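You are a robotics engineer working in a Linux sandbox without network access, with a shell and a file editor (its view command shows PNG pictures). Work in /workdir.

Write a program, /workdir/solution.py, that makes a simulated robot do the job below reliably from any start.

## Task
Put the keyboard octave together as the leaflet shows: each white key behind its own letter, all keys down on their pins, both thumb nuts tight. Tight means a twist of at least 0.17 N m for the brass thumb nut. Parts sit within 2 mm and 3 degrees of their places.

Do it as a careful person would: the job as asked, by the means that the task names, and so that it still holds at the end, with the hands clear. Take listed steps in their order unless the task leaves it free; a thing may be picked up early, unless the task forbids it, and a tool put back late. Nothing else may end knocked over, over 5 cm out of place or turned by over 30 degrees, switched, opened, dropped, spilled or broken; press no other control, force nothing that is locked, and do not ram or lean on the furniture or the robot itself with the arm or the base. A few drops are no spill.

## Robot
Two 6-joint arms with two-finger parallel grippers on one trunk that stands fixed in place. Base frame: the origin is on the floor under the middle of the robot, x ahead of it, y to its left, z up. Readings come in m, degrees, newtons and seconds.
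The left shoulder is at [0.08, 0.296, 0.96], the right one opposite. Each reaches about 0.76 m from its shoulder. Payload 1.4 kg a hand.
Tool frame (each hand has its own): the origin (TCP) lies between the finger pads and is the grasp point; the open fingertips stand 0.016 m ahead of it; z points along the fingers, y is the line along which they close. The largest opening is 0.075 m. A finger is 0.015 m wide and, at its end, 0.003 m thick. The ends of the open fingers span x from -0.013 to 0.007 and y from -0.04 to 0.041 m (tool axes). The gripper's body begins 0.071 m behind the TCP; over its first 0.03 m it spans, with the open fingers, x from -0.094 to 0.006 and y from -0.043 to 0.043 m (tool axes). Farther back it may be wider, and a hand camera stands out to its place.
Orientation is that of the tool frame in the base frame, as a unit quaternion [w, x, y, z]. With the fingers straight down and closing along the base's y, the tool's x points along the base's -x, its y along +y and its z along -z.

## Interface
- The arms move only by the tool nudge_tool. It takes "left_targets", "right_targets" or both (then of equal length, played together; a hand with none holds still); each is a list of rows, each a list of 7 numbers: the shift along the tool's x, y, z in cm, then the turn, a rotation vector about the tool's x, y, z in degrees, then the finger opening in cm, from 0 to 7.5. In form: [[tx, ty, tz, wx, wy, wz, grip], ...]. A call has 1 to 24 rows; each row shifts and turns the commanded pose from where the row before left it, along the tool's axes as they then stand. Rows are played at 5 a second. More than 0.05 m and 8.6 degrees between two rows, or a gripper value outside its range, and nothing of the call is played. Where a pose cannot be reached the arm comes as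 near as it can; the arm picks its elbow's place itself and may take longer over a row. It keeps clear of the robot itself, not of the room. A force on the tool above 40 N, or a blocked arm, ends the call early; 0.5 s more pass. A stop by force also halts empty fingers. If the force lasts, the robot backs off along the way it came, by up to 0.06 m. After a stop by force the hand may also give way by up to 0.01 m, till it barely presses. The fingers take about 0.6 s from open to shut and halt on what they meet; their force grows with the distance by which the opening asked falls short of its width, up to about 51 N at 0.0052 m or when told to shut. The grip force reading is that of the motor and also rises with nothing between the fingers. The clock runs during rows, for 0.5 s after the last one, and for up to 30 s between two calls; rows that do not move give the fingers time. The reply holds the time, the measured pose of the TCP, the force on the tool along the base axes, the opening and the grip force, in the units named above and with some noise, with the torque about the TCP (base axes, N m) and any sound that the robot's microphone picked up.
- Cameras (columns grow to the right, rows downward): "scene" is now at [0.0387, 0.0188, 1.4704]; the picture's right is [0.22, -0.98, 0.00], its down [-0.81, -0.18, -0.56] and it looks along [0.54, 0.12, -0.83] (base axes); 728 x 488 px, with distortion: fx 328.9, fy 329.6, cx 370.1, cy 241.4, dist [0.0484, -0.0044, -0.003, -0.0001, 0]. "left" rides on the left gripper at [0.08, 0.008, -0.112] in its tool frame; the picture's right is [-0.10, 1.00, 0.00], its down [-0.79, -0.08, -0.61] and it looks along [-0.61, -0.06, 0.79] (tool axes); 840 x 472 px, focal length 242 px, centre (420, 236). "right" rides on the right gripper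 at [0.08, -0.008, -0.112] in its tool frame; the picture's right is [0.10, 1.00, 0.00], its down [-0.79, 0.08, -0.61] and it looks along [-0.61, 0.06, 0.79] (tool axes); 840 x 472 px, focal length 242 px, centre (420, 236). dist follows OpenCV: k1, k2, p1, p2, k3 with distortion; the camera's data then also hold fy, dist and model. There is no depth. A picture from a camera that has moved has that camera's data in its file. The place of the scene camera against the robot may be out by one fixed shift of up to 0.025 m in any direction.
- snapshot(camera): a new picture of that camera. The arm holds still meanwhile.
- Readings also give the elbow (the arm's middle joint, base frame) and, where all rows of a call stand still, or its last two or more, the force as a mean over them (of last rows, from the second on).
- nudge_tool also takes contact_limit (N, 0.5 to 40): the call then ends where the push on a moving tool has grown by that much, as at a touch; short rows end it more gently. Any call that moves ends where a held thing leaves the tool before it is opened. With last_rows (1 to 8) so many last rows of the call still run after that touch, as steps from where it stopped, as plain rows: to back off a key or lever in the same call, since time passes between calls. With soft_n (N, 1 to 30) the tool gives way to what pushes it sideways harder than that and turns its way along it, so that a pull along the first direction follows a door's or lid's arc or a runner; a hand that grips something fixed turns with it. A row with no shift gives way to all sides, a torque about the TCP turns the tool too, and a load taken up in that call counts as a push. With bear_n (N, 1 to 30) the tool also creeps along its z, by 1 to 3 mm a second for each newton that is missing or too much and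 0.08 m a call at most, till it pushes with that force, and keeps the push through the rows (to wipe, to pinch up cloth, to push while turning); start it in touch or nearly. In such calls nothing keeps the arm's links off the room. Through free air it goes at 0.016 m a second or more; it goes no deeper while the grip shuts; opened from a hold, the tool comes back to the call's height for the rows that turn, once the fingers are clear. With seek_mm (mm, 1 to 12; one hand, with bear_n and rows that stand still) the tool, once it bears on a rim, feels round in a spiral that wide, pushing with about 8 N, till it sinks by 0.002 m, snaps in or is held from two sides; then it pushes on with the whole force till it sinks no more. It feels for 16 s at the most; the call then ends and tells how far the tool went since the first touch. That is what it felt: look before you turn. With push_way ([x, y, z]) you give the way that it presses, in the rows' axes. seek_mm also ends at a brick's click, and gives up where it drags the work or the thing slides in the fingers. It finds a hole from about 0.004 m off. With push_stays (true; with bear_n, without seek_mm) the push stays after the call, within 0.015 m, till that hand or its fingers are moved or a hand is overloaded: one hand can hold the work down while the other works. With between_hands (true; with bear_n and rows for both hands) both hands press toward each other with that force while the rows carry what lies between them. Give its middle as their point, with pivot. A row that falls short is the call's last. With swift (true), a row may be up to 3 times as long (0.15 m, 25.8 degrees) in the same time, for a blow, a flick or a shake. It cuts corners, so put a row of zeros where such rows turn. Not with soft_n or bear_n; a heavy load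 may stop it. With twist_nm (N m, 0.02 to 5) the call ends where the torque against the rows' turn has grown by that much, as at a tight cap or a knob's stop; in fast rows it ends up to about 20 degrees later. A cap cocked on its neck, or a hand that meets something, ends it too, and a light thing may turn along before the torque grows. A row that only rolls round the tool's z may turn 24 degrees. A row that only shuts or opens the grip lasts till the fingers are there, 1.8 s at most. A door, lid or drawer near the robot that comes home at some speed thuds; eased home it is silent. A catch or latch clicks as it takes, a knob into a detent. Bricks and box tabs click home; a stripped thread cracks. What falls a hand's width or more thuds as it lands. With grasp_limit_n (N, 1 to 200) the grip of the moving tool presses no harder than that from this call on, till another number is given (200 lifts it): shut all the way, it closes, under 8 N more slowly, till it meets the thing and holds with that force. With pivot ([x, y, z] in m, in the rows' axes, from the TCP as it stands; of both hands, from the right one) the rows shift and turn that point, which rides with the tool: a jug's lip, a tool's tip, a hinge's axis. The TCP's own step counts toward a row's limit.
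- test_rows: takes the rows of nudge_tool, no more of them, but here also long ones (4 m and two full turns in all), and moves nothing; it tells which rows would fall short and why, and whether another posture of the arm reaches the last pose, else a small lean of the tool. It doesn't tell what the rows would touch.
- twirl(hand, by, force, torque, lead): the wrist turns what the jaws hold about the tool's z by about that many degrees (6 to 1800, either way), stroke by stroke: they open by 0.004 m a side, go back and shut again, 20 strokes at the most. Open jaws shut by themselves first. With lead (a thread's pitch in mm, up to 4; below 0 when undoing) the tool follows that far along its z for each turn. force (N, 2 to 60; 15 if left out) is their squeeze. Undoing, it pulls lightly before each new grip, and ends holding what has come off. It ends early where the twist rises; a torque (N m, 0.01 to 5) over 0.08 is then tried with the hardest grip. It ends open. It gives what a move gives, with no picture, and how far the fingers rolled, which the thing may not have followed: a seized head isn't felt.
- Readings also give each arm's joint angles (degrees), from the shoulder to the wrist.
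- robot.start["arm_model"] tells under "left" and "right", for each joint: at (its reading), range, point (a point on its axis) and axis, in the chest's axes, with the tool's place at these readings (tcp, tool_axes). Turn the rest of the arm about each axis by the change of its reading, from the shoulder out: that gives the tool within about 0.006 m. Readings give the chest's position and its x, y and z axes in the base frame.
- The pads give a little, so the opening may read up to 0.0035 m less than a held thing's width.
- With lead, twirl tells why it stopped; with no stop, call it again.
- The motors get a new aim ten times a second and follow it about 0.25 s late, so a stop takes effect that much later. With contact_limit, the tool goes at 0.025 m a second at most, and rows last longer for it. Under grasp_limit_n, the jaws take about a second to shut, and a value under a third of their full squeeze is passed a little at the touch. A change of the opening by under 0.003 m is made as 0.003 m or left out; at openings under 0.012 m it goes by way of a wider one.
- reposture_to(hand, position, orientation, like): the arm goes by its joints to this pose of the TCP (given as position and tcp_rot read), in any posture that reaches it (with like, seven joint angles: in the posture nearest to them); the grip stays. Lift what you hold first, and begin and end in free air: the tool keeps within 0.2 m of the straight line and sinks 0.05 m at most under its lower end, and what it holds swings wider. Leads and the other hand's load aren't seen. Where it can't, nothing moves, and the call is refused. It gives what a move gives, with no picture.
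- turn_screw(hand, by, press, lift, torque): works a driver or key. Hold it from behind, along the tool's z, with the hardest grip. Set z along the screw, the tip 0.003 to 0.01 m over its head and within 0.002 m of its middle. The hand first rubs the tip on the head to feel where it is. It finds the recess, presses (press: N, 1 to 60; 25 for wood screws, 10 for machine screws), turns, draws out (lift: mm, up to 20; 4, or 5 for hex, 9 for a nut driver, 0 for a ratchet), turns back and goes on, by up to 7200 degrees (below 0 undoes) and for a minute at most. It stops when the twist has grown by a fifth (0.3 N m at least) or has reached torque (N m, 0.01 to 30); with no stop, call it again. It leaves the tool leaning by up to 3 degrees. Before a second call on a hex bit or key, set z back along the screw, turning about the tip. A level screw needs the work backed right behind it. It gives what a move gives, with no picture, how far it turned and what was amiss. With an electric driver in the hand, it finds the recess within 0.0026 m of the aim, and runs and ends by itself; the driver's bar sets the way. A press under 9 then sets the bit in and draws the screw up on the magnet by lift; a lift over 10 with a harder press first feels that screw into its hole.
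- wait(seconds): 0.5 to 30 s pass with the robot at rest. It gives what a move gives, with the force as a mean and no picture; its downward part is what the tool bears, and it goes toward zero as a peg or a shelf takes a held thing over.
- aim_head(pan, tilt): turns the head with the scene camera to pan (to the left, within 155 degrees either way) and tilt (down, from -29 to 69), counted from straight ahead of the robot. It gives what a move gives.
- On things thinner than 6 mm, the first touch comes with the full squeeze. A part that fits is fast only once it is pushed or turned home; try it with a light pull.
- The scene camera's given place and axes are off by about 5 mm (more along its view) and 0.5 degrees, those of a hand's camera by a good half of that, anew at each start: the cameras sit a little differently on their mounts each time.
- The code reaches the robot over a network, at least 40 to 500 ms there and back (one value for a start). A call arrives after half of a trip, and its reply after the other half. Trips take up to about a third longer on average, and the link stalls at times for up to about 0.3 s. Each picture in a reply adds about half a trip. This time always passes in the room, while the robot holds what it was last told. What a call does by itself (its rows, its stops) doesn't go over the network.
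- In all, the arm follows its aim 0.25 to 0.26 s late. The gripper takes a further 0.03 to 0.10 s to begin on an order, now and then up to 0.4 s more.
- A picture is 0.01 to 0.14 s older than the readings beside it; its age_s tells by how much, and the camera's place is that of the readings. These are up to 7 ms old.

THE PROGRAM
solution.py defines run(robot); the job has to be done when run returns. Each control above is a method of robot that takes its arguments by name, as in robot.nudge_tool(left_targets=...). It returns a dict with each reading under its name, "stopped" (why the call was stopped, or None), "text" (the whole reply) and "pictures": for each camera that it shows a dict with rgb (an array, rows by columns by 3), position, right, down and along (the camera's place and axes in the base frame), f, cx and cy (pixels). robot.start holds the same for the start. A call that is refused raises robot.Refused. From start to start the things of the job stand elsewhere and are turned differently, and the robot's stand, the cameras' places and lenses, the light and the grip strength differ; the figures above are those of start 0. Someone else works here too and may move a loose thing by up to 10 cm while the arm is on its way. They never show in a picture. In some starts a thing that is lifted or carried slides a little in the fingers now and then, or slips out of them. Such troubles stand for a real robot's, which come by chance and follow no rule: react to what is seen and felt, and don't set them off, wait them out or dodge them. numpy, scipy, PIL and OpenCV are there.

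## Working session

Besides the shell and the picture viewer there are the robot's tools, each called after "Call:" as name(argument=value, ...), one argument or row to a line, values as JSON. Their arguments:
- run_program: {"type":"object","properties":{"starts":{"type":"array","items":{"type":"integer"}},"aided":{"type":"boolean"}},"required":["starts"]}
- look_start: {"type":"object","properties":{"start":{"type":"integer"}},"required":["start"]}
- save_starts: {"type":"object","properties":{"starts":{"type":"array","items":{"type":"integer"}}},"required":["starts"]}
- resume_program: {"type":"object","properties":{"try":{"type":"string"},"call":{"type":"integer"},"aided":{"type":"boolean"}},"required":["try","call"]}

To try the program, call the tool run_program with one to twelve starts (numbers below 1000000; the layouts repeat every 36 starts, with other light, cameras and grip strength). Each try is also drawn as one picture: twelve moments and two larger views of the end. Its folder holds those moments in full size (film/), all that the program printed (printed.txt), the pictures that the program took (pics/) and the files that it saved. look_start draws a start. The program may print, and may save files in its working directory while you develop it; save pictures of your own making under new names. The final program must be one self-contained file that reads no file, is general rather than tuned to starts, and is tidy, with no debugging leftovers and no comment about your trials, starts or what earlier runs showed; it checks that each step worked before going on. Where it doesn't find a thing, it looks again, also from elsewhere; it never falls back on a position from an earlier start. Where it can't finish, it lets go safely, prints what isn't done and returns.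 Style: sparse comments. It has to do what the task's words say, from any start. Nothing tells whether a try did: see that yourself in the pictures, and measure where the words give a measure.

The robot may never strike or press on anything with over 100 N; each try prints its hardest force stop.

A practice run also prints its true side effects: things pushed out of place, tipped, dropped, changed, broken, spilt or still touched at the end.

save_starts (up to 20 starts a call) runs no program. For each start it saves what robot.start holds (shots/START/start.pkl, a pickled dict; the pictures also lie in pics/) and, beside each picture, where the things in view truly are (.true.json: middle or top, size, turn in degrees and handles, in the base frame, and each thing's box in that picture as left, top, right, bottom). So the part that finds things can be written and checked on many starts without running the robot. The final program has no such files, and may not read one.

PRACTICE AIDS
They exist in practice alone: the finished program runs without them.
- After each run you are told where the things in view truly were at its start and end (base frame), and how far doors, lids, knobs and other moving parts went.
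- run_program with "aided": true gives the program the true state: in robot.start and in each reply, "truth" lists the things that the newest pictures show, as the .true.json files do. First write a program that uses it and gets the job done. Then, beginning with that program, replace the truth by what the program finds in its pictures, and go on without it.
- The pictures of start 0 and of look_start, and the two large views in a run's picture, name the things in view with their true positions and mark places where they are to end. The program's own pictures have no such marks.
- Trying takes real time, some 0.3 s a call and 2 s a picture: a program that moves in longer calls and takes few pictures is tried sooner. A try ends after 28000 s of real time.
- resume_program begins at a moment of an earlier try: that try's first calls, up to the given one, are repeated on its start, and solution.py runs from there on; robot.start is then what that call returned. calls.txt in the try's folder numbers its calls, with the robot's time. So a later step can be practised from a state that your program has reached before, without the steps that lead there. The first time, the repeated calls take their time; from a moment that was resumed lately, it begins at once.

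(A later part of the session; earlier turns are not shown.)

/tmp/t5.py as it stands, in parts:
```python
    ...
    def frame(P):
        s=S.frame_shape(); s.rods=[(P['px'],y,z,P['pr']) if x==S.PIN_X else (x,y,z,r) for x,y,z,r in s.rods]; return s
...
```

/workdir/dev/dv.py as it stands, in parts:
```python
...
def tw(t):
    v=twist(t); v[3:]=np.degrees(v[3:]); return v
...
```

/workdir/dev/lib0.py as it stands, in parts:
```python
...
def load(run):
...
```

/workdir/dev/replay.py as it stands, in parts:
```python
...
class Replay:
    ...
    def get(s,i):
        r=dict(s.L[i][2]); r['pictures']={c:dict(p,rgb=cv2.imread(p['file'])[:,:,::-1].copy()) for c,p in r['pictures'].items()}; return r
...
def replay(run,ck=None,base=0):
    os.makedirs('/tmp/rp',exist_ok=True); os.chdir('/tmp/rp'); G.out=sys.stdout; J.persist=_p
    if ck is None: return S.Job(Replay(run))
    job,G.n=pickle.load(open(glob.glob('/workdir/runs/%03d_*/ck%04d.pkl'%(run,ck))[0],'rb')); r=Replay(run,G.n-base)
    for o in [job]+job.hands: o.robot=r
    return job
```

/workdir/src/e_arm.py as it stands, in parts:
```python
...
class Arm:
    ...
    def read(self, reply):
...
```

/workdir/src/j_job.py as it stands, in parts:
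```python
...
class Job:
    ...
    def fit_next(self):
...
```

```bash
cd /workdir && cat src/g_plan.py src/h_map.py
```

```text
# ---------------------------------------------------------------- planning

class Part(Node):
    def __init__(self, kind, local, parent=None):
        super().__init__(local, SHAPES[kind], parent)
        self.kind, self.merit = kind, 0.0

    @property
    def middle(self):
        return apply(self.world, middle_of(self.kind))


def middle_of(kind):
    corners = np.vstack(SHAPES[kind].corners)
    return (corners.min(0) + corners.max(0)) / 2 * [1, 1, 0]


def alike(kind):
    """The turns that leave a part of this kind as it was."""
    return np.array(LIKENESS.get(kind, [EYE]))


def body_points(kind):
    """Points on the underside of a part."""
    low, high = (np.array([f(c, axis=0) for c in SHAPES[kind].corners]) for f in (np.min, np.max))
    return np.array([(x, y, 0.0) for a, b in zip(low, high) if a[2] < 5
                     for x in np.linspace(a[0], b[0], int((b[0] - a[0]) / 11) + 2)
                     for y in np.linspace(a[1], b[1], int((b[1] - a[1]) / 15) + 2)])


def hull_points(kind):
    """Points on all sides of a part."""
    return np.vstack([body_points(kind), np.vstack(SHAPES[kind].corners)])


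def hand_points(arm, opening):
    """Points on the fingers, and a little outside the gripper's body and the camera."""
    finger = [(6, 17), (6, 9), (6, 0), (6, -12), (6, -27), (7, -45), (-7.7, 13), (-15, 5), (-23, -4), (-34, -16), (-48, -32)]
    points = [(x, side * (opening / 2 + y), z) for x, z in finger for side in (1, -1)
              for y in (0, np.interp(z, [-42, -11.5, 17], [20, 7.7, 3]))]
    wide = 47 + opening / 4
    points += [(x, y, -54 + min(x + 50, 0) / 4) for x in np.linspace(-98, 15, 7) for y in np.linspace(-wide, wide, 7)]
    housing = [(x + 9 * (1 if arm.name == "right" else -1), y, z) for x in (-23, -8, 8, 23) for y in (-23, 0, 23) for z in (-26, 3)]
    return np.vstack([points, apply(arm.mount, housing)])


def finger_pose(x, y, z, yaw, tilt):
    """The tool's pose that has the lowest corner of the fingers at this place."""
    return shift(x, y, z) @ grip_axes(yaw, tilt) @ shift(-6, 0, -17)


class Grasp:
    """A hold of a part: along is where the finger ends lie on it, and tip how high."""

    def __init__(self, along, tip, tilt, width, yaw=0, aside=0.0, final=False, cost=0.0):
        self.pose = finger_pose(along, aside, tip, yaw, tilt)
        self.tip, self.tilt, self.width, self.final = tip, tilt, width, final
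        self.cost = cost + ((tilt - 20) / 30) ** 2


def grasps_of(kind):
    out = []
    for tilt in (5, 12, 20, 28, 36, 42, 47, 51):
        if kind in LETTERS:
            i = LETTERS.index(kind)
            tip = 10.0 if kind == "F" else 4.0
            out += [Grasp(x + tilt / 4, tip, tilt, TAILS[i], final=tilt < 45, cost=cost) for x, cost in ((-30, 0), (-46, 0.5))]
            out += [Grasp(x, 4, tilt, TAILS[i], yaw, cost=0.3) for x, yaw in ((-62, 0), (-45, 180), (-10, 180), (16, 180))]
            out += [Grasp(-113, 4, tilt, 22.5, 0, head_y(i), cost=0.3), Grasp(-95, 4, tilt, 22.5, 180, head_y(i), cost=0.3)]
        elif kind == "black":
            out += [Grasp(x, 17.5, tilt, 10.4, final=tilt < 45, cost=cost) for x, cost in ((-22, 0), (-38, 0.5))]
            out += [Grasp(x, 17.5, tilt, 10.4, yaw, cost=0.3) for x, yaw in ((-64, 0), (-18, 180), (-45, 180))]
        elif kind == "cheek":
            out += [Grasp(x, 13, tilt, 26.8, final=tilt < 45, cost=cost) for x, cost in ((-38, 0), (-56, 0.4))]
            out += [Grasp(x, 9, tilt, 26.8, cost=cost) for x, cost in ((-75, 0.2), (-100, 0.5), (-122, 1.0))]
        elif kind == "rail":
            out += [Grasp(x, 4, tilt, 17.8, final=tilt < 40, cost=cost) for x, cost in ((-55, 0), (-30, 0.3), (-78, 0.4), (0, 0.8))]
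        else:
            out.append(Grasp(tilt / 8 - 6, 3, tilt, 23.7, final=tilt < 50))
    return out


class Relief:
    """How high things stand on the table, on a grid."""
    CORNER, CELL, SIZE = np.array([100.0, -760.0]), 2.0, (450, 720)

    def __init__(self, things, clutter):
        self.heights = clutter.astype(np.float32)
        for thing in things:
            self.add(thing)
        self.grow()

    @classmethod
    def cells(cls, points):
        return (points[..., :2] - cls.CORNER) / cls.CELL

    @classmethod
    def patch(cls, points):
        mask = np.zeros(cls.SIZE, np.uint8)
        return cv2.fillConvexPoly(mask, cv2.convexHull(np.round(cls.cells(points)[:, ::-1]).astype(np.int32)), 1) > 0

    def add(self, thing):
        solids = list(thing.shape.corners)
        if thing.kind == "leaflet":
            solids = [np.array([(x, y, (a + 12) * 1.73) for x in (a - 6, 240) for y in (-218, 218)]) for a in range(0, 150, 12)]
        if thing.kind == "frame":
            solids += [np.array([(x + dx, y, z) for dx in (-3, 3) for y in (-80, 80)])
                       for x, z in ((PIN_X, PIN_TOP), (1.7, GUIDE_TOP), (-46.4, GUIDE_TOP))]
            solids += [np.array([(STUD_X + dx, y + dy, STUD_TOP) for dx in (-6, 6) for dy in (-6, 6)]) for y in (STUD_Y, -STUD_Y)]
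        for corners in solids:
            corners = apply(thing.world, corners)
            self.heights = np.maximum(self.heights, self.patch(corners) * np.float32(corners[:, 2].max() - TABLE))

    def grow(self):
        self.grown = [cv2.dilate(self.heights, cv2.getStructuringElement(cv2.MORPH_ELLIPSE, (n, n))) for n in (3, 9, 17)]

    @classmethod
    def sample(cls, layer, poses, points):
        """The layer's values under these points at each pose, and the points' heights."""
        world = points.astype(np.float32) @ poses[:, :3, :3].transpose(0, 2, 1).astype(np.float32) + poses[:, None, :3, 3]
        cells = np.clip(np.round(cls.cells(world)).astype(int), 0, np.array(cls.SIZE) - 1)
        return layer[cells[..., 0], cells[..., 1]], world[..., 2] - TABLE

    def room(self, poses, points, margin=0):
        """The least height of the points above what stands under them, at each pose."""
        under, height = self.sample(self.grown[margin], poses, points)
        return (height - under).min(1)


def widen(mask, mm):
    size = 2 * int(mm / Relief.CELL) + 1
    return cv2.dilate(mask.astype(np.uint8), cv2.getStructuringElement(cv2.MORPH_ELLIPSE, (size, size))) > 0


def strain(arm, tools, opening, relief=None):
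    """What it costs to bring the tool to each pose from above. It is infinite where that can't be done."""
    slack = np.minimum(arm.slack(tools), arm.slack(shift(z=40) @ tools))
    cost = np.where(slack > 7, 10 / np.maximum(slack, 1), np.inf)
    able = np.nonzero(slack > 7)[0]
    if relief is not None and len(able):
        points = hand_points(arm, opening)
        cost[able] += np.where(relief.room(tools[able], points) > 0, relief.room(tools[able], points, 1) <= 0, np.inf)
    return cost


class Planner:
    """Finds holds and resting places that lead a part of one kind to its seat."""

    def __init__(self, arms, kind, relief, ground, parking=False):
        self.kind, self.relief, self.ground, self.parking = kind, relief, ground, parking
        self.holds = [(arm, grasp) for arm in arms for grasp in grasps_of(kind)]

    def table(self, poses, relief):
        """Costs of each hold at each pose, and the likeness of the pose that it suits best. The seat has no relief."""
        options = poses[:, None] @ alike(self.kind)
        costs = np.full((len(self.holds),) + options.shape[:2], np.inf)
        for cost, (arm, grasp) in zip(costs, self.holds):
            if grasp.final or relief:
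                cost[:] = grasp.cost + strain(arm, options.reshape(-1, 4, 4) @ grasp.pose, grasp.width + 10, relief).reshape(cost.shape)
        return costs.min(2), options[np.arange(len(poses)), costs.argmin(2)]

    def spots(self):
        """Free resting places and their costs."""
        yaws = [0] if self.kind == "nut" else range(0, 360 // len(alike(self.kind)), 15)
        cells = np.argwhere(self.ground[::8, ::8] & (self.relief.grown[1][::8, ::8] == 0)) * 8 * Relief.CELL + Relief.CORNER
        poses = np.concatenate([np.tile(shift(z=TABLE) @ turn(z=yaw) @ shift(*-middle_of(self.kind)), (len(cells), 1, 1))
                                for yaw in yaws])
        poses[:, :2, 3] += np.tile(cells, (len(yaws), 1))
        points = body_points(self.kind)
        poses = poses[Relief.sample(self.ground, poses, points)[0].all(1) & (self.relief.room(poses, points, 1) > -1)]
        costs = 0.7 * (self.relief.room(poses, points, 2) < -1)
        keep = np.random.default_rng(0).permutation(len(poses))[:2500 // len(alike(self.kind))]
        return poses[keep], costs[keep]

    def routes(self, seat, stops):
        """For each hold the cost of the rest of the way, and where it sets the part down (None is the seat)."""
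        cost = self.table(seat[None], None)[0][:, 0]
        ends = [None] * len(cost)
        if stops:
            poses, extra = self.spots()
            table, turned = self.table(poses, self.relief)
            for _ in range(stops if len(poses) else 0):
                onward = table + (table + cost[:, None]).min(0) + extra + 4
                for i, spot in enumerate(onward.argmin(1)):
                    if onward[i, spot] < cost[i] or self.parking:
                        cost[i], ends[i] = onward[i, spot], turned[i, spot]
        return cost, ends

    def carry(self, start, seat, relief=None):
        """The first leg from start: cost, arm, grasp, the pose to take the part for and where to set it down."""
        first, turned = (t[:, 0] for t in self.table(start[None], relief or self.relief))
        best = (np.inf,)
        for stops in ((2,) if self.parking else (0, 2)) if np.isfinite(first).any() else ():
            if best[0] > 7:
                cost, ends = self.routes(seat, stops)
                cost = cost + first + np.array([np.inf if self.parking and end is None else 0 for end in ends])
                i = cost.argmin()
                best = (cost[i], *self.holds[i], turned[i], ends[i])
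        return best if np.isfinite(best[0]) else None

    def drag(self, start):
        """A way to draw a part nearer with a fingertip on its top: the arm and the tool's first and last pose."""
        corners = np.vstack(SHAPES[self.kind].corners)
        low, high = corners.min(0), corners.max(0)
        top = 16.0 if self.kind in LETTERS else high[2]
        ends = {"nut": [(0, 0)], "black": [(-68, 0), (-12, 0)]}.get(self.kind, [(low[0] + 15, 0), (high[0] - 15, 0)])
        middle, points, options = middle_of(self.kind), body_points(self.kind), []
        for arm in {arm for arm, _ in self.holds}:
            for x, y in ends:
                spot = np.array([x, middle[1] if x < middle[0] else y, top])
                first = apply(start, spot)
                radial = np.degrees(np.arctan2(*(first - arm.chain.points[0])[1::-1]))
                for way in radial + np.arange(-60, 61, 15):
                    poses = trail(start, spot, middle, -turn(z=way)[:3, 0] * 10, 15)
                    hits = np.cumsum(self.relief.room(poses, points) < -1)
                    for n in (5, 9, 14):
                        for tilt in (30, 40, 48, 54):
                            tools = np.array([finger_pose(*apply(p, spot), radial, tilt) for p in poses[:n + 1:n // 4]]
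                                             + [finger_pose(*apply(poses[n], spot), radial, tilt)])
                            cost = strain(arm, tools, 0, self.relief).max() + tilt / 30 + n / 15 + hits[n] / 2
                            if np.isfinite(cost) and Relief.sample(self.ground, poses[n:n + 1], points)[0].mean() > 0.7:
                                options.append((cost, poses[n], arm, tools[0], tools[-1]))
        if not options:
            return None
        after = self.table(np.array([option[1] for option in options]), self.relief)[0].min(0)
        return options[np.argmin(np.minimum(after, 9) + [option[0] for option in options])][2:]


def trail(start, spot, middle, step, count):
    """The poses of a part that is drawn along by one spot, and swings in behind it."""
    poses = [start]
    for _ in range(count):
        point = apply(poses[-1], spot)
        lever = (point - apply(poses[-1], middle)) * [1.6, 1.6, 0]
        swing = np.degrees(np.cross(lever, step)[2] / (lever @ lever + 400))
        poses.append(shift(*point + step) @ turn(z=swing) @ shift(*-point) @ poses[-1])
    return np.array(poses)


def seats():
    """Name, kind and pose on the frame of each part, in the leaflet's order."""
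    out = [(f"key {k}", k, shift(PIN_X, y, FELT)) for k, y in zip(LETTERS, WHITE_Y)]
    out += [(f"black key {k} sharp", "black", shift(PIN_X, y, FELT)) for k, y in zip("CDFGA", BLACK_Y)]
    sides = (("left", STUD_Y), ("right", -STUD_Y))
    out += [(f"{side} cheek block", "cheek", shift(STUD_X, y, BOARD)) for side, y in sides]
    out += [("stop rail", "rail", shift(STUD_X, 0, CHEEK_TOP) @ turn(z=90))]
    return out + [(f"{side} thumb nut", "nut", shift(STUD_X, y, RAIL_TOP)) for side, y in sides]


# ---------------------------------------------------------------- searching the whole table

WHITE = (0.92, -0.35, -0.23)
TINTS = {"black": (-0.29, -0.28, -0.26), "cheek": (0.01, 0.10, 0.03), "rail": (0.32, -0.08, 0.09),
         "nut": (0.17, -0.12, 0.45), "frame": (-0.18, 0.42, -0.34)}
TINT_NOISE = np.array([0.16, 0.04, 0.05])
HUES = dict(zip(LETTERS, (-4, 32, 75, 148, 200, 250, 290)))
PLAY = np.r_[0.3, 0.25, 0.15, np.radians([0.3, 0.1, 0.2])]
ON_TABLE = np.r_[6, 6, 0.01, 1e-4, 1e-4, np.radians(6)]


def stencil(kind):
    """A filter that adds up a thing's own colour and takes off the same colour round it, with its height."""
    solids, height = SHAPES[kind].corners, np.vstack(SHAPES[kind].corners)[:, 2].max() * 0.7
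    if kind == "frame":
        solids, height = solids[1:4], FELT
    elif kind == "leaflet":
        solids, height = [plane(0, 24, -212, 212, 0, 4)], 0
    elif kind in LETTERS:
        solids = [np.minimum(corners, (-8, 99, 99)) for corners in solids]
    middle = middle_of(kind) * (kind != "leaflet")
    half = int(np.linalg.norm((np.vstack(solids) - middle)[:, :2], axis=1).max() / Relief.CELL) + 8
    inside = np.zeros((2 * half + 1,) * 2, np.uint8)
    for corners in solids:
        cells = (corners - middle)[:, 1::-1] / Relief.CELL + half
        cv2.fillConvexPoly(inside, cv2.convexHull(np.round(cells * 16).astype(np.int32)), 1, shift=4)
    gap = cv2.distanceTransform(1 - inside, cv2.DIST_L2, 3)
    outside = (gap > 1.5) & (gap < 5.5)
    if kind == "leaflet":
        outside[half + 12:] = False
    return (inside / inside.sum() - outside / outside.sum()).astype(np.float32), middle, height


class Chart:
    """A picture laid flat on the table."""
    GRID = np.dstack([np.moveaxis(np.indices(Relief.SIZE), 0, -1) * Relief.CELL + Relief.CORNER, np.full(Relief.SIZE, TABLE)])

    def __init__(self, view, screens=()):
        self.view, self.screens = view, list(screens)
        self.tints = view.tints(plane(300, 700, -400, 400, TABLE, 10), screens).astype(np.float32)
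        coarse = self.GRID[::3, ::3]
        shown = view.shows(coarse.reshape(-1, 3), screens).reshape(coarse.shape[:2])
        self.shown = np.repeat(np.repeat(shown, 3, 0), 3, 1)

    def flat(self, height=0.0):
        uv = self.view.pixels(self.GRID + height * UP).astype(np.float32)
        return cv2.remap(self.tints, uv, None, cv2.INTER_LINEAR) * self.shown[..., None]

    def candidates(self, kind, count, odds):
        """The places where the colours suit a thing of this kind best, as (value, pose)."""
        kernel, middle, height = stencil(kind)
        tints, own = self.flat(height) / TINT_NOISE, TINTS.get(kind, WHITE) / TINT_NOISE
        share = tints @ own / (own @ own)
        aside = np.linalg.norm(tints - share[..., None] * own, axis=2) / (2 + 0.3 * np.linalg.norm(own))
        likeness = (np.clip(share, 0, 1) * np.exp(-0.5 * aside ** 2)).astype(np.float32)
        yaws = {"nut": [0], "frame": range(-48, 49, 3), "leaflet": range(-24, 25, 2)}.get(
            kind, range(0, 360 // len(alike(kind)), 5))
        best, turns, half = np.zeros(Relief.SIZE, np.float32), np.zeros(Relief.SIZE), len(kernel) // 2
        for yaw in yaws:
            turned = cv2.warpAffine(kernel, cv2.getRotationMatrix2D((half, half), yaw, 1), kernel.shape)
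            value = cv2.filter2D(likeness, -1, turned) * odds
            turns[value > best], best = yaw, np.maximum(best, value)
        out = []
        while len(out) < count and best.max() > 0.12:
            cell = np.unravel_index(best.argmax(), best.shape)
            out.append((best[cell], pose(self.GRID[cell]) @ turn(z=turns[cell]) @ shift(*-middle)))
            near = np.vstack(SHAPES[kind].corners) * [1, 0.3, 1]
            best[widen(Relief.patch(apply(out[-1][1], near)), 12)] = 0
        return out

    def detect(self, kinds, count, odds, known):
        """Up to count things that have one of these shapes and stand clear of the known ones, the surest first."""
        found, out = [], []
        options = [(value, kind, place) for kind in kinds for value, place in self.candidates(kind, count + 3, odds)]
        for value, kind, place in sorted(options, key=lambda option: -option[0]):
            if len(kinds) == 1 or not any(overlap(Part(kind, place), other) for other in found):
                for part in [Part(kind, place)] + [Part(kind, place @ reversal(kind))] * (kind == "black"):
                    part.sigma = ON_TABLE
                    find(self.view, part, known, self.screens, [(6, 1), (3, 1), (0, 0), (0, 0), (0, 0), (3, 1.5)], 1)
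                    part.merit, part.sigma = value * part.score ** 2 * min(1.0, part.seen / 8), None
                    found.append(part)
        for part in sorted(found, key=lambda item: -item.merit):
            if len(out) < count and part.merit > 0.08 and not any(overlap(part, other) for other in out + known):
                out.append(part)
        return out

    def front_edge(self, frame):
        """Where the table ends before the frame, along the frame's x."""
        xs = np.arange(-110.0, -420.0, -1.0)
        points = apply(frame.world, [[(x, y, 0) for y in range(-330, 331, 6)] for x in xs])
        colours = np.log(np.maximum(self.view.colours(self.view.pixels(points)), 0) + 6)
        steps = np.percentile(np.linalg.norm(colours[6:] - colours[:-6], axis=2), 35, axis=1)
        first = np.argmax(steps > 0.16)
        return xs[3 + first + steps[first:first + 5].argmax()]

    def clutter(self, explained):
        """Where something else than the bare table shows."""
        tints = cv2.GaussianBlur(self.flat(), (0, 0), 1.5)
        odd = (np.linalg.norm(tints[..., 1:], axis=2) > 0.25) | (tints[..., 0] > 0.45)
        return widen(cv2.morphologyEx((odd & ~explained).astype(np.uint8), cv2.MORPH_OPEN, np.ones((4, 4))), 12)


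def footprint(thing, margin=0):
    return widen(Relief.patch(apply(thing.world, np.vstack(thing.shape.corners))), margin)


def overlap(a, b):
    """Whether much of a lies on b's ground."""
    if b.kind == "leaflet" or np.linalg.norm(a.middle - b.middle) > 260:
        return False
    return Relief.sample(footprint(b), a.world[None], body_points(a.kind) * [1, 0.5, 1])[0].mean() > 0.4


def reversal(kind):
    return shift(*2 * middle_of(kind)) @ turn(z=180)


def hue_misses(view, key, letters):
    """By how many degrees the hue of a white key's dot differs from the hue of each letter."""
    y = head_y(LETTERS.index(key.kind))
    spots = (plane(-4, 4, -4, 4, 16, 2) + (DOT_X, y, 0), plane(-92, -82, -4, 4, 16, 2) + (0, y, 0))
    dot, white = (np.log(np.maximum(view.colours(view.pixels(apply(key.world, s))).mean(0), 0) + 6) for s in spots)
    red, green, blue = dot - white
    return np.abs(wrap(np.degrees(np.arctan2(green - blue, red - green)) - np.array([HUES[k] for k in letters])))


def name_keys(view, keys, letters):
    """Gives the white keys those of these letters that suit their dots best."""
    misses = np.array([hue_misses(view, key, letters) for key in keys]).reshape(-1, len(letters))
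    pairs = zip(*linear_sum_assignment(np.minimum(misses, 70) ** 2))
    return [Part(letters[j], keys[i].local) for i, j in pairs if misses[i, j] < 60]


class Bench:
    """What is known of the things on the table."""

    def __init__(self):
        self.frame = self.leaflet = self.table = self.ground = self.clutter = None
        self.todo, self.loose, self.doubts, self.head_fix = seats(), [], [], EYE
        self.fitted = []

    def things(self, without=None):
        return [thing for thing in self.loose + [self.frame, self.leaflet] if thing not in (without, None)]

    def relief(self, without=None, extra=()):
        return Relief(self.things(without) + list(extra), self.clutter)

    def missing(self):
        kinds = [kind for _, kind, _ in self.todo]
        for part in self.loose:
            kinds.remove(part.kind)
        return kinds

    def mount(self):
        """Counts the next part of the leaflet as fitted."""
        _, kind, seat = self.todo.pop(0)
        self.frame.shape.join(SHAPES[kind], seat)
        self.fitted.append((kind, seat))

    def bodies(self):
        """The bare frame and the fitted parts, each free within its play."""
        return [Node(self.frame.world, SHAPES["frame"])] + [
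            Node(self.frame.world @ seat, SHAPES[kind], sigma=PLAY) for kind, seat in self.fitted]

    def find_frame(self, chart):
        if not self.fitted:
            found = chart.detect(["frame"], 1, 1.0, [])
            if found:
                self.frame, self.frame.shape = found[0], frame_shape()
            return bool(found)
        last, self.frame.sigma = self.frame.local, ON_TABLE
        for reach, step, angle in ((4, 2, 0), (108, 4, 30)):
            self.frame.local = last
            find(chart.view, self.frame, [], chart.screens, [(reach, step)] * 2 + [(0, 0)] * 3 + [(angle, 3)])
            if self.frame.score > 0.6:
                break
        else:
            self.frame.local = last
        self.frame.sigma = None
        return self.frame.score > 0.6

    def level(self, view, things):
        """Finds the height and the lean of the scene camera from things of known size."""
        given = inv(self.head_fix) @ view.camera.world
        head = Node(pose(given[:3, 3]), sigma=np.r_[0.01, 0.01, 20, np.radians([0.5, 0.5, 0.001])])
        head.local = self.head_fix @ head.prior
        view.camera = Node(inv(head.prior) @ given, parent=head)
        for thing in things:
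            thing.prior, thing.sigma = thing.local, ON_TABLE * [5, 5, 1, 1, 1, 1]
        fit([(view, things, [])], (3, 2, 2, 1.5))
        for thing in things:
            thing.sigma = None
        self.head_fix, view.camera = head.local @ inv(head.prior), Node(view.camera.world)

    def find_table(self, chart):
        """The table as far as its front edge and the leaflet show it."""
        local = apply(inv(self.frame.world), Chart.GRID)
        self.table = local[..., 0] > chart.front_edge(self.frame)
        for value, place in chart.candidates("leaflet", 1, (local[..., 0] > 90) & (np.abs(local[..., 1]) < 400)):
            if value > 0.3:
                self.leaflet = Part("leaflet", place)
                self.table &= chart.view.clear(Chart.GRID.reshape(-1, 3), [self.leaflet]).reshape(Relief.SIZE)

    def find_parts(self, chart):
        """Adds what the chart shows of the missing parts."""
        away = np.linalg.norm(Chart.GRID - self.frame.world[:3, 3], axis=2)
        odds = np.exp(-(away / 700) ** 4) * self.table * ~footprint(self.frame)
        for place in self.doubts:
            odds *= np.where(np.linalg.norm(Chart.GRID - place, axis=2) < 20, 0.5, 1)
        missing = self.missing()
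        letters = [kind for kind in missing if kind in LETTERS]
        if letters:
            self.loose += name_keys(chart.view, chart.detect("CDE", len(letters), odds, self.things()), letters)
        for kind in ("black", "rail", "cheek", "nut"):
            if kind in missing:
                self.loose += chart.detect([kind], missing.count(kind), odds, self.things())

    def find_ground(self, chart):
        """Where other things stand, and where a part may be set down."""
        corners = np.vstack([apply(t.world, np.vstack(t.shape.corners)) for t in self.things(self.leaflet)])
        explained = widen(Relief.patch(corners), 24)
        ground = Relief.patch(np.vstack([corners, corners - 150 * self.frame.world[:3, 0]]))
        self.ground = ground & ~widen(~self.table, 4)
        self.clutter = (chart.clutter(explained | widen(~self.table, 10)) & ~self.ground) * 60.0
```

```bash
cd /workdir && tail -30 runs/015_start0/trace.txt; ls runs/015_start0 | tail -30; cat dev/sh.py dev/tr.sh dev/sub.py dev/replay.py dev/lib0.py | head -150
```

```text
    ~~~~~~~~~~^^^^^^^^^^^^^^^^^^^^^^^^^^^^^^^^^^^^^^^^^^^^^^^^^^^^^
  File "/workdir/src/j_job.py", line 219, in align
    self.move(goal, pace=6, learn=False)
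    ~~~~~~~~~^^^^^^^^^^^^^^^^^^^^^^^^^^^
  File "/workdir/src/e_arm.py", line 140, in move
    self.follow(self.path(goals, pace), **options)
    ~~~~~~~~~~~^^^^^^^^^^^^^^^^^^^^^^^^^^^^^^^^^^^
  File "/workdir/src/e_arm.py", line 122, in follow
    self.play(aims + aims[-1:] + [self.lead(last)], **options)
    ~~~~~~~~~^^^^^^^^^^^^^^^^^^^^^^^^^^^^^^^^^^^^^^^^^^^^^^^^^
  File "/workdir/src/e_arm.py", line 100, in play
    raise Stopped(f"the {self.name} arm stopped ({reply['stopped'] or 'out of reach'})")
sol.Stopped: the left arm stopped (stopped in row 4 (left hand): the force on the tool passed its limit at 54 N (the readings are from after the stop); the commanded pose is now the measured one)

During handling of the above exception, another exception occurred:

Traceback (most recent call last):
  File "<string>", line 78, in guarded
  File "solution.py", line 6, in work
    while job.bench.todo[0][1]!='nut': job.persist(job.fit_next)
                                       ~~~~~~~~~~~^^^^^^^^^^^^^^
  File "<string>", line 75, in persist
  File "/workdir/src/j_job.py", line 458, in persist
    self.recover()
    ~~~~~~~~~~~~^^
  File "/workdir/src/j_job.py", line 440, in recover
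    hand.put_back()
    ^^^^^^^^^^^^^
AttributeError: 'Hand' object has no attribute 'put_back'

d0182_sight.jpg
d0186_sight.jpg
d0188_sight.jpg
d0190_sight.jpg
d0192_sight.jpg
d0201_sight.jpg
d0203_sight.jpg
d0208_inspect.jpg
d0208_sight.jpg
d0210_locate.jpg
d0212_locate.jpg
d0216_pick.jpg
d0218_sight.jpg
d0224_sight.jpg
d0226_sight.jpg
d0229_sight.jpg
d0231_sight.jpg
d0236_inspect.jpg
d0236_sight.jpg
d0238_locate.jpg
d0240_locate.jpg
d0250_pick.jpg
d0252_sight.jpg
film
film.png
log.pkl
pics
printed.txt
solution.py
trace.txt
import sys,glob,cv2,numpy as np
exec(open('/workdir/dev/dv.py').read())
d=glob.glob('/workdir/runs/%03d_*'%int(sys.argv[1]))[0]; sc=float(sys.argv[2]); ims=[]
for a in sys.argv[3:]:
    for f in sorted(glob.glob(d+'/'+a)):
        if f.endswith('json'): continue
        im=cv2.imread(f)
        if '/pics/' in f and 'scene' not in f: im=im[::-1,::-1].copy()
        im=cv2.resize(im,None,fx=sc,fy=sc,interpolation=cv2.INTER_AREA if sc<1 else cv2.INTER_CUBIC); cv2.putText(im,os.path.basename(f)[:-4],(4,14),0,.5,(255,0,255),1); ims.append(im)
sheet(ims)
#!/bin/bash
# summary of a run's trace
grep -v '^  File\|^    [a-z~ ^]\|settle=\|sight=\|locate=\|checkpoint\|thread [a-zA-Z]*$\|seat $\|lower= True\|dip= True' /workdir/runs/$(printf %03d $1)_*/trace.txt | sed 's/  */ /g; s/\[ /[/g' | cut -c1-${2:-150}
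def sub(p,a,b,n=1):
    p='/workdir/src/'+p; s=open(p).read(); assert a in s,(p,a); open(p,'w').write(s.replace(a,b,n))
def rep(p,a,b,new):
    p='/workdir/src/'+p; s=open(p).read(); i=s.index(a); j=s.index(b,i+1) if b else len(s); open(p,'w').write(s[:i]+new+s[j:])
exec(open('/workdir/dev/main.py').read())
from lib0 import load
class Done(Exception): pass
class Replay:
    Refused=KeyError
    def __init__(s,run,at=0):
        s.L=load(run); s.i=at; s.start=s.get(0)
    def get(s,i):
        r=dict(s.L[i][2]); r['pictures']={c:dict(p,rgb=cv2.imread(p['file'])[:,:,::-1].copy()) for c,p in r['pictures'].items()}; return r
    def __getattr__(s,name):
        def call(**kw):
            s.i+=1
            if s.i>=len(s.L) or s.L[s.i][0]!=name: raise Done(s.i)
            G.n+=1; return s.get(s.i)
        return call
def replay(run,ck=None,base=0):
    os.makedirs('/tmp/rp',exist_ok=True); os.chdir('/tmp/rp'); G.out=sys.stdout; J.persist=_p
    if ck is None: return S.Job(Replay(run))
    job,G.n=pickle.load(open(glob.glob('/workdir/runs/%03d_*/ck%04d.pkl'%(run,ck))[0],'rb')); r=Replay(run,G.n-base)
    for o in [job]+job.hands: o.robot=r
    return job
import numpy as np, time, pickle, os
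from scipy.spatial.transform import Rotation as Rot
def q2R(q): return Rot.from_quat([q[1],q[2],q[3],q[0]]).as_matrix()
def R2q(R):
    q=Rot.from_matrix(R).as_quat(); return [q[3],q[0],q[1],q[2]]
def rv(v): return Rot.from_rotvec(v).as_matrix()
def logR(R): return Rot.from_matrix(R).as_rotvec()
def Rz(a): return rv([0,0,np.radians(a)])
def Ry(a): return rv([0,np.radians(a),0])
def Rx(a): return rv([np.radians(a),0,0])
DOWN=np.diag([-1.,1,-1])
def ori(yaw,tilt): return Rz(yaw)@Ry(-tilt)@DOWN
J=[0,1,3,4,5,6]
class Kin:
    def __init__(s,m,chest):
        s.at=np.array(m['at'])[J]; s.rng=np.array(m['range'])[J]
        s.pt=np.array(m['point'])[J]+chest; s.ax=np.array(m['axis'],float)[J]; s.ax/=np.linalg.norm(s.ax,axis=1)[:,None]
        s.tcp=np.array(m['tcp'])+chest
        u,_,vt=np.linalg.svd(np.array(m['tool_axes']).T); s.R=u@vt
    def fk(s,q,jac=False):
        R=np.eye(3);t=np.zeros(3);A=[];P=[]
        for i in range(6):
            A.append(R@s.ax[i]);P.append(R@s.pt[i]+t)
            r=rv(s.ax[i]*np.radians(q[i]-s.at[i])); t=t+R@(s.pt[i]-r@s.pt[i]); R=R@r
        p=R@s.tcp+t
        if jac:
            A=np.array(A);P=np.array(P)
            return p,R@s.R,np.vstack([np.cross(A,p-P).T,A.T])
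        return p,R@s.R
    def ik(s,p,R,q0=None):
        q=np.array(s.at if q0 is None else q0,float)
        for i in range(60):
            pp,RR,Jm=s.fk(q,True)
            e=np.r_[p-pp,0.2*logR(R@RR.T)]; Jm[3:]*=0.2
            if np.linalg.norm(e)<1e-5: break
            d=np.linalg.solve(Jm.T@Jm+1e-5*np.eye(6),Jm.T@e); d*=min(1,0.4/np.abs(d).max())
            q=np.clip(q+np.degrees(d),s.rng[:,0],s.rng[:,1])
        return q,np.linalg.norm(e)
class Arm:
    def __init__(s,robot,h):
        s.r=robot;s.h=h;st=robot.start
        s.kin=Kin(st['arm_model'][h],np.array(st['chest position'])) if 'arm_model' in st else None
        s.read(st); s.cp=s.p.copy(); s.cR=s.R.copy(); s.g=s.open*100
    def read(s,r):
        h=s.h; s.last=r
        s.p=np.array(r[h+'_position']); s.R=q2R(r[h+'_tcp_rot']); s.open=r[h+'_opening']; s.f=np.array(r[h+'_force']); s.q=np.array(r[h+'_joint angles'])[J]
    def rows(s,p,R,g=None,step=0.03,astep=7,n=None):
        if g is not None: s.g=g
        g=min(7.5,s.g)
        w=logR(s.cR.T@R); d=p-s.cp
        if n is None: n=int(max(1,np.ceil(np.linalg.norm(d)/step),np.ceil(np.degrees(np.linalg.norm(w))/astep)))
        out=[]
        for i in range(n):
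            out.append([*(100*s.cR.T@d/n),*np.degrees(w/n),g]); s.cR=s.cR@rv(w/n)
        s.cp=np.array(p,float); s.cR=R.copy()
        return [[float(x) for x in r] for r in out]
    def go(s,p,R,g=None,step=0.03,still=0,n=None,**kw):
        rows=s.rows(np.array(p,float),R,g,step,n=n)+[[0,0,0,0,0,0,float(min(7.5,s.g))]]*still
        for i in range(0,len(rows),24):
            t=time.time()
            r=s.r.nudge_tool(**{s.h+'_targets':rows[i:i+24]},**kw); s.read(r); s.dt=time.time()-t
            if r['stopped']: print('STOP',r['stopped']); break
        return r
    def rep(s,tag=''):
        print(tag,s.h,'t',s.last['t'],'cmd',s.cp.round(4),'err mm',((s.p-s.cp)*1000).round(1),'deg',np.degrees(logR(s.R@s.cR.T)).round(2),'F',s.f,'q',s.q,'open',s.open,'pics',list(s.last.get('pictures',{})),'dt %.1f'%s.dt)
class Log:
    def __init__(s,robot):
        s.robot=robot; s.start=robot.start; s.Refused=robot.Refused; s.f=open('log.pkl','wb'); s.tag=''; s.put('start',{},robot.start)
    def put(s,name,kw,r):
        d={k:v for k,v in r.items() if k!='pictures'}
        d['pictures']={c:{k:v for k,v in p.items() if k!='rgb'} for c,p in r.get('pictures',{}).items()}
        pickle.dump((name,kw,d,s.tag),s.f); s.f.flush()
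    def __getattr__(s,name):
        fn=getattr(s.robot,name)
        def call(**kw):
            r=fn(**kw); s.put(name,kw,r); return r
        return call
def load(run):
    import glob,cv2
    d=glob.glob('/workdir/runs/%03d_*'%run)[0] if isinstance(run,int) else run
    f=open(d+'/log.pkl','rb'); out=[]
    while True:
        try: out.append(pickle.load(f))
        except Exception: break
    files={c:sorted(glob.glob(d+'/pics/*_%s.png'%c),key=lambda x:int(os.path.basename(x).split('_')[0])) for c in('left','right','scene')}
    for e in out:
        for c,p in e[2]['pictures'].items():
            p['file']=files[c].pop(0) if files[c] else None
    return out
```

```bash
cd /workdir && grep -n -A14 "carry G" runs/015_start0/trace.txt | cut -c1-220; python3 dev/sh.py 15 0.45 d0250_pick.jpg d0252_sight.jpg
```

```text
67: 236  402  carry G(685,349,5)0.00 left cost 1.9 tilt 42 at [-20.   0.   4.] -> None
68- 238  406    locate= 1.00/140 fix [-0.65 -4.5  -2.04] yaw 4.9
69- 240  408    locate= 0.99/97 fix [-0.86 -4.66 -1.66] yaw 4.8
70- 250  421   pick= open 11.0 score 0.93 in hand [ 1.76  0.08  3.57 -0.03 -0.58  0.25]
71- 250  421   thread G
72- 252  426    sight= [18.94 -2.08 25.32 -0.91 -3.27  0.38] fr 0.80 held 0.51 [ 2.43  5.79 -1.63]
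73- 253  428    STOPPED stopped in row 4 (left hand): the force on the tool passed its limit at 54 N (the readings are from after the stop); the commanded pose is now the measured one
74- 254  429   thread RAISED Stopped('the left arm stopped (stopped in row 4 (left hand): the force on the tool passed its limit at 54 N (the readings are from after the stop); the commanded pose is now the measured one)
75- 254  429  carry RAISED Stopped('the left arm stopped (stopped in row 4 (left hand): the force on the tool passed its limit at 54 N (the readings are from after the stop); the commanded pose is now the measured one)')
76- 254  429  Traceback (most recent call last):
77-  File "/workdir/src/j_job.py", line 451, in persist
78-    if step(*arguments):
79-       ~~~~^^^^^^^^^^^^
80-  File "/workdir/src/j_job.py", line 404, in fit_next
81-    return self.carry(*min(legs, key=lambda item: item[1][0]), seat)
```

View /tmp/a.png

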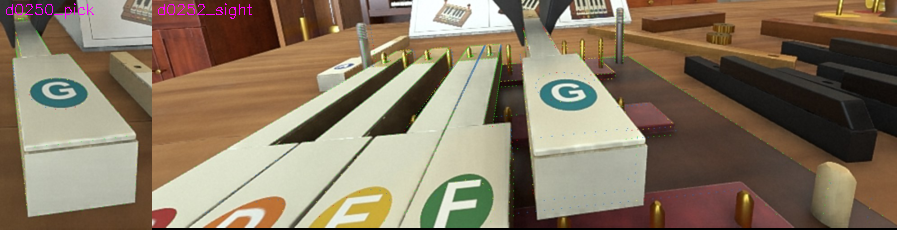

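View /workdir/runs/015_start0/d0252_sight.jpg

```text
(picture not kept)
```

```bash
cd /workdir && grep "carry\|sight=\|pick=" runs/015_start0/trace.txt | cut -c1-150
```

```text
 135  264  carry D(683,442,8)0.00 left cost 2.2 tilt 42 at [-20.   0.   4.] -> None
 145  280   pick= open 14.1 score 0.93 in hand [-0.02  0.16  2.28 -0.16 -0.24  0.55]
 147  285    sight= [-3.02  0.91 33.04  0.22  0.69 -0.17] fr 0.91 held 0.95 [-0.13  2.15 -0.12]
 150  288    sight= [ 0.86 -0.29 26.13  0.01 -0.   -0.21] fr 0.90 held 0.95 [-0.06  2.17 -0.2 ]
 152  290    sight= [-1.39  0.54 19.77  0.41  0.8  -0.23] fr 0.88 held 0.96 [-0.1   2.19 -0.19]
 154  292    sight= [-1.55  0.53  0.43  0.18  0.31 -0.39] fr 0.93 held 0.93 [-0.33  2.19 -0.1 ]
 159  298    sight=  fr 0.95
 159  298  carry= True real 31
 159  298  carry E(513,465,-12)0.00 left cost 0.5 tilt 20 at [-25.   0.   4.] -> None
 161  304  carry RAISED Mislaid('the key E is not where it was')
 166  314  carry E(571,450,-13)0.00 left cost 0.7 tilt 28 at [-23.   0.   4.] -> None
 176  336   pick= open 11.8 score 0.96 in hand [ 0.15 -0.11  0.64 -0.02  0.27 -0.22]
 178  341    sight= [-1.66  1.31 35.27  0.02 -0.01  0.48] fr 0.90 held 0.98 [0.18 0.66 0.25]
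 182  345    sight= [ 0.54 -0.78 25.44 -0.18  0.03 -0.02] fr 0.93 held 0.98 [0.09 0.73 0.28]
 186  348    sight= [ 1.44  0.38 27.02  0.47 -0.2   0.24] fr 0.85 held 0.98 [0.15 0.66 0.26]
 188  349    sight= [ 1.22  0.4  26.88  0.23 -0.18  0.22] fr 0.88 held 0.98 [0.15 0.76 0.22]
 190  350    sight= [ 1.12 -0.06 26.72  0.04 -0.2   0.06] fr 0.91 held 0.98 [0.14 0.78 0.22]
 192  352    sight= [-0.72  0.64 21.19  0.36  0.46  0.08] fr 0.91 held 0.97 [0.1  0.63 0.3 ]
 201  361    sight= [-0.53  0.21 17.1   0.35  0.6   0.06] fr 0.90 held 0.96 [0.15 0.67 0.25]
 203  363    sight= [-0.68  0.21  0.48  0.01  0.    0.03] fr 0.88 held 0.97 [0.01 0.66 0.37]
 208  369    sight=  fr 0.91
 208  369  carry= True real 96
 208  369  carry F(465,301,0)0.00 left cost 0.4 tilt 20 at [-25.   0.  10.] -> None
 216  380   pick= open 11.8 score 0.94 in hand [ 1.34  0.01  1.2   0.17 -0.23  0.14]
 218  384    sight= [-1.64 -0.39 36.95  0.21  0.25  0.04] fr 0.93 held 0.97 [ 1.24  1.19 -0.12]
 224  390    sight= [ 0.72 -0.56 26.61  0.25 -0.17 -0.05] fr 0.93 held 0.96 [ 1.21  1.13 -0.07]
 226  392    sight= [-0.53 -0.13 21.38  0.42  0.18 -0.04] fr 0.93 held 0.96 [ 1.27  1.17 -0.2 ]
 229  394    sight= [ 0.41  0.37 18.51  0.51  0.06  0.05] fr 0.91 held 0.96 [ 1.29  1.08 -0.25]
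 231  396    sight= [ 0.42 -0.02  7.71  0.32  0.16 -0.09] fr 0.91 held 1.00 [ 0.9   1.11 -0.06]
 236  402    sight=  fr 0.89
 236  402  carry= True real 128
 236  402  carry G(685,349,5)0.00 left cost 1.9 tilt 42 at [-20.   0.   4.] -> None
 250  421   pick= open 11.0 score 0.93 in hand [ 1.76  0.08  3.57 -0.03 -0.58  0.25]
 252  426    sight= [18.94 -2.08 25.32 -0.91 -3.27  0.38] fr 0.80 held 0.51 [ 2.43  5.79 -1.63]
 254  429  carry RAISED Stopped('the left arm stopped (stopped in row 4 (left hand): the force on the tool passed its limit at 54 N (the readings are 
    return self.carry(*min(legs, key=lambda item: item[1][0]), seat)
  File "/workdir/src/j_job.py", line 386, in carry
```

```bash
cd /workdir && sed -n 248,258p runs/015_start0/calls.txt | cut -c1-200; cat > /tmp/t.py <<'E'
exec(open('/workdir/dev/replay.py').read())
L=load(15)
for i,e in enumerate(L[-20:]):
    r=e[2]; print(len(L)-20+i+135,e[0],r['t'],np.array(r['left_position'])*1000,r['left_opening'],r['left_force'],r['left_grip_force'],[p['file'][-14:] for p in r['pictures'].values()], len(e[1].get('left_targets',[])))
E
python3 /tmp/t.py; cat dev/dv.py
```

```text
248 418.9 s nudge_tool
249 420.9 s nudge_tool
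250 420.9 s snapshot
251 426.0 s nudge_tool
252 426.1 s snapshot
253 428.0 s nudge_tool
254 428.8 s reposture_to
235 nudge_tool 402.4 [490.8 123.6 826.5] 0.0604 [1.6, -1.3, -0.2] 0.0 [] 3
import sys,glob,os,pickle,json,time
sys.path.insert(0,'/workdir/dev')
for _f in sorted(glob.glob('/workdir/src/*.py')): exec(compile(open(_f).read(),_f,'exec'))
from lib0 import load,q2R
np.set_printoptions(suppress=True,linewidth=220,precision=2)
def pic(p):
    d=dict(p); d['rgb']=cv2.imread(p['file'])[:,:,::-1].copy(); return d
def campose(p): return pose(np.array(p['position'])*1000,Rotation.from_matrix(np.array([p['right'],p['down'],p['along']]).T).as_matrix())
def toolpose(r,h): return pose(np.array(r[h+'_position'])*1000,q2R(r[h+'_tcp_rot']))
def tw(t):
    v=twist(t); v[3:]=np.degrees(v[3:]); return v
def draw(edges,sc=3,box=None,flip=True,pad=15):
    v=edges.view; uv=edges.uv
    if box is None:
        lo=np.maximum(uv.min(0)-pad,0).astype(int); hi=np.minimum(uv.max(0)+pad,v.size).astype(int)
    else: lo,hi=np.array(box[:2]),np.array(box[2:])
    im=cv2.resize(v.rgb[lo[1]:hi[1],lo[0]:hi[0],::-1],None,fx=sc,fy=sc,interpolation=cv2.INTER_CUBIC).copy()
    m=edges.misses() if hasattr(edges,'target') else np.zeros(len(uv)); tr=getattr(edges,'trust',np.ones(len(uv)))
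    for p,n,e,t in zip(uv,edges.normal,m,tr):
        q=(p+0.5-lo)*sc-0.5; a=n[::-1]*[1,-1]*sc*0.5
        col=(255,120,0) if t<0.08 else (0,255,0) if abs(e)<0.5 else (0,255,255) if abs(e)<1 else (0,0,255)
        cv2.line(im,tuple(np.round((q-a)*16).astype(int)),tuple(np.round((q+a)*16).astype(int)),col,1,cv2.LINE_AA,4)
    return im[::-1,::-1].copy() if flip else im
def sheet(ims,out='/tmp/a.png',W=1700):
    x=y=h=0;pos=[];w=0
    for im in ims:
        if x+im.shape[1]>W and x: x=0;y+=h;h=0
        pos.append((x,y));x+=im.shape[1];h=max(h,im.shape[0]);w=max(w,x)
    o=np.zeros((y+h,w,3),np.uint8)
    for im,(x,y) in zip(ims,pos): o[y:y+im.shape[0],x:x+im.shape[1]]=im
    cv2.imwrite(out,o)
def snaps(run):
    last=None
    for name,kw,r,tag in load(run):
        if 'left_position' in r: last=r
        if name=='snapshot': yield kw['camera'],r['pictures'][kw['camera']],last,tagTraceback (most recent call last):
  File "/tmp/t.py", line 4, in <module>
    r=e[2]; print(len(L)-20+i+135,e[0],r['t'],np.array(r['left_position'])*1000,r['left_opening'],r['left_force'],r['left_grip_force'],[p['file'][-14:] for p in r['pictures'].values()], len(e[1].get('left_targets',[])))
                                       ~^^^^^
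KeyError: 't'
```

```bash
cd /workdir && cat > /tmp/t.py <<'E'
exec(open('/workdir/dev/replay.py').read())
L=load(15)
for i,e in enumerate(L[-12:]):
    r=e[2]
    if 't' in r: print(len(L)-12+i+135,e[0],r['t'],np.array(r['left_position'])*1000,r['left_opening'],r['left_force'],r['left_grip_force'], len(e[1].get('left_targets',[])))
    else: print([p['file'] for p in r['pictures'].values()])
E
python3 /tmp/t.py; python3 dev/sh.py 15 1 'pics/*4[56]_left.png' ; ls runs/015_start0/pics | tail -4
```

```text
243 nudge_tool 412.9 [707.4 351.7 766.8] 0.0327 [-6.7, -0.6, 0.6] 0.1 3
244 nudge_tool 414.1 [707.3 351.6 767.4] 0.0327 [-10.8, -0.4, 0.3] 0.1 3
245 nudge_tool 415.4 [706.8 352.1 765.2] 0.0327 [-6.9, -0.7, 0.2] 0.1 3
246 nudge_tool 416.6 [706.9 351.  765.3] 0.0327 [-8.0, -1.5, -0.5] 0.1 3
247 nudge_tool 417.5 [703.8 351.  761. ] 0.0327 [-6.1, -1.3, 0.6] 0.0 2
248 nudge_tool 418.9 [706.  350.8 763.9] 0.011 [-11.0, -1.7, 1.1] 51.2 3
249 nudge_tool 420.9 [705.6 351.1 788.9] 0.011 [3.1, -0.4, -1.3] 50.6 7
['/workdir/runs/015_start0/pics/287_left.png']
251 nudge_tool 426.0 [498.3  93.3 805. ] 0.011 [-2.6, 1.6, 3.1] 51.2 22
['/workdir/runs/015_start0/pics/289_left.png']
253 nudge_tool 428.0 [530.7  85.  804.9] 0.011 [0.9, -1.1, 1.1] 51.0 8
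254 reposture_to 428.8 [530.7  84.7 805.4] 0.011 [-3.5, 1.9, 2.0] 51.5 0
287_left.json
287_left.png
289_left.json
289_left.png
```

```bash
cd /workdir && python3 dev/sh.py 15 1 pics/287_left.png pics/289_left.png; cat > /tmp/t.py <<'E'
exec(open('/workdir/dev/replay.py').read())
job=replay(15,236,135)
print(tw(job.bench.frame.world)); h=job.hands[0]; print(tw(h.frame_fix))
try: job.fit_next()
except Exception as e: print(repr(e))
print(tw(h.frame_fix))
E
python3 /tmp/t.py | cut -c1-200; cat runs/015_start0/printed.txt | tail
```

```text
[460.33 131.62 740.    -0.    -0.    -1.43]
[ 0.73  4.73 13.11  0.24 -0.14 -0.03]
 236    0  carry G(685,349,5)0.00 left cost 1.9 tilt 42 at [-20.   0.   4.] -> None
 238    0    locate= 1.00/140 fix [-0.65 -4.5  -2.04] yaw 4.9
 240    0    locate= 0.99/97 fix [-0.86 -4.66 -1.66] yaw 4.8
 250    0   pick= open 11.0 score 0.93 in hand [ 1.76  0.08  3.57 -0.03 -0.58  0.25]
 250    0   thread G
 252    0    sight= [18.94 -2.08 25.32 -0.91 -3.27  0.38] fr 0.80 held 0.51 [ 2.43  5.79 -1.63]
 254    0   thread RAISED Stopped('the left arm stopped (stopped in row 4 (left hand): the force on the tool passed its limit at 54 N (the readings are from after the stop); the commanded pose is now 
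 254    0  carry RAISED Stopped('the left arm stopped (stopped in row 4 (left hand): the force on the tool passed its limit at 54 N (the readings are from after the stop); the commanded pose is now th
Stopped('the left arm stopped (stopped in row 4 (left hand): the force on the tool passed its limit at 54 N (the readings are from after the stop); the commanded pose is now the measured one)')
[-2.07 -0.92 40.    0.01  0.01  0.32]
Looking again: the key E is not where it was.
Looking again: the left arm stopped (stopped in row 4 (left hand): the force on the tool passed its limit at 54 N (the readings are from after the stop); the commanded pose is now the measured one).
ENDED AttributeError("'Hand' object has no attribute 'put_back'")
```

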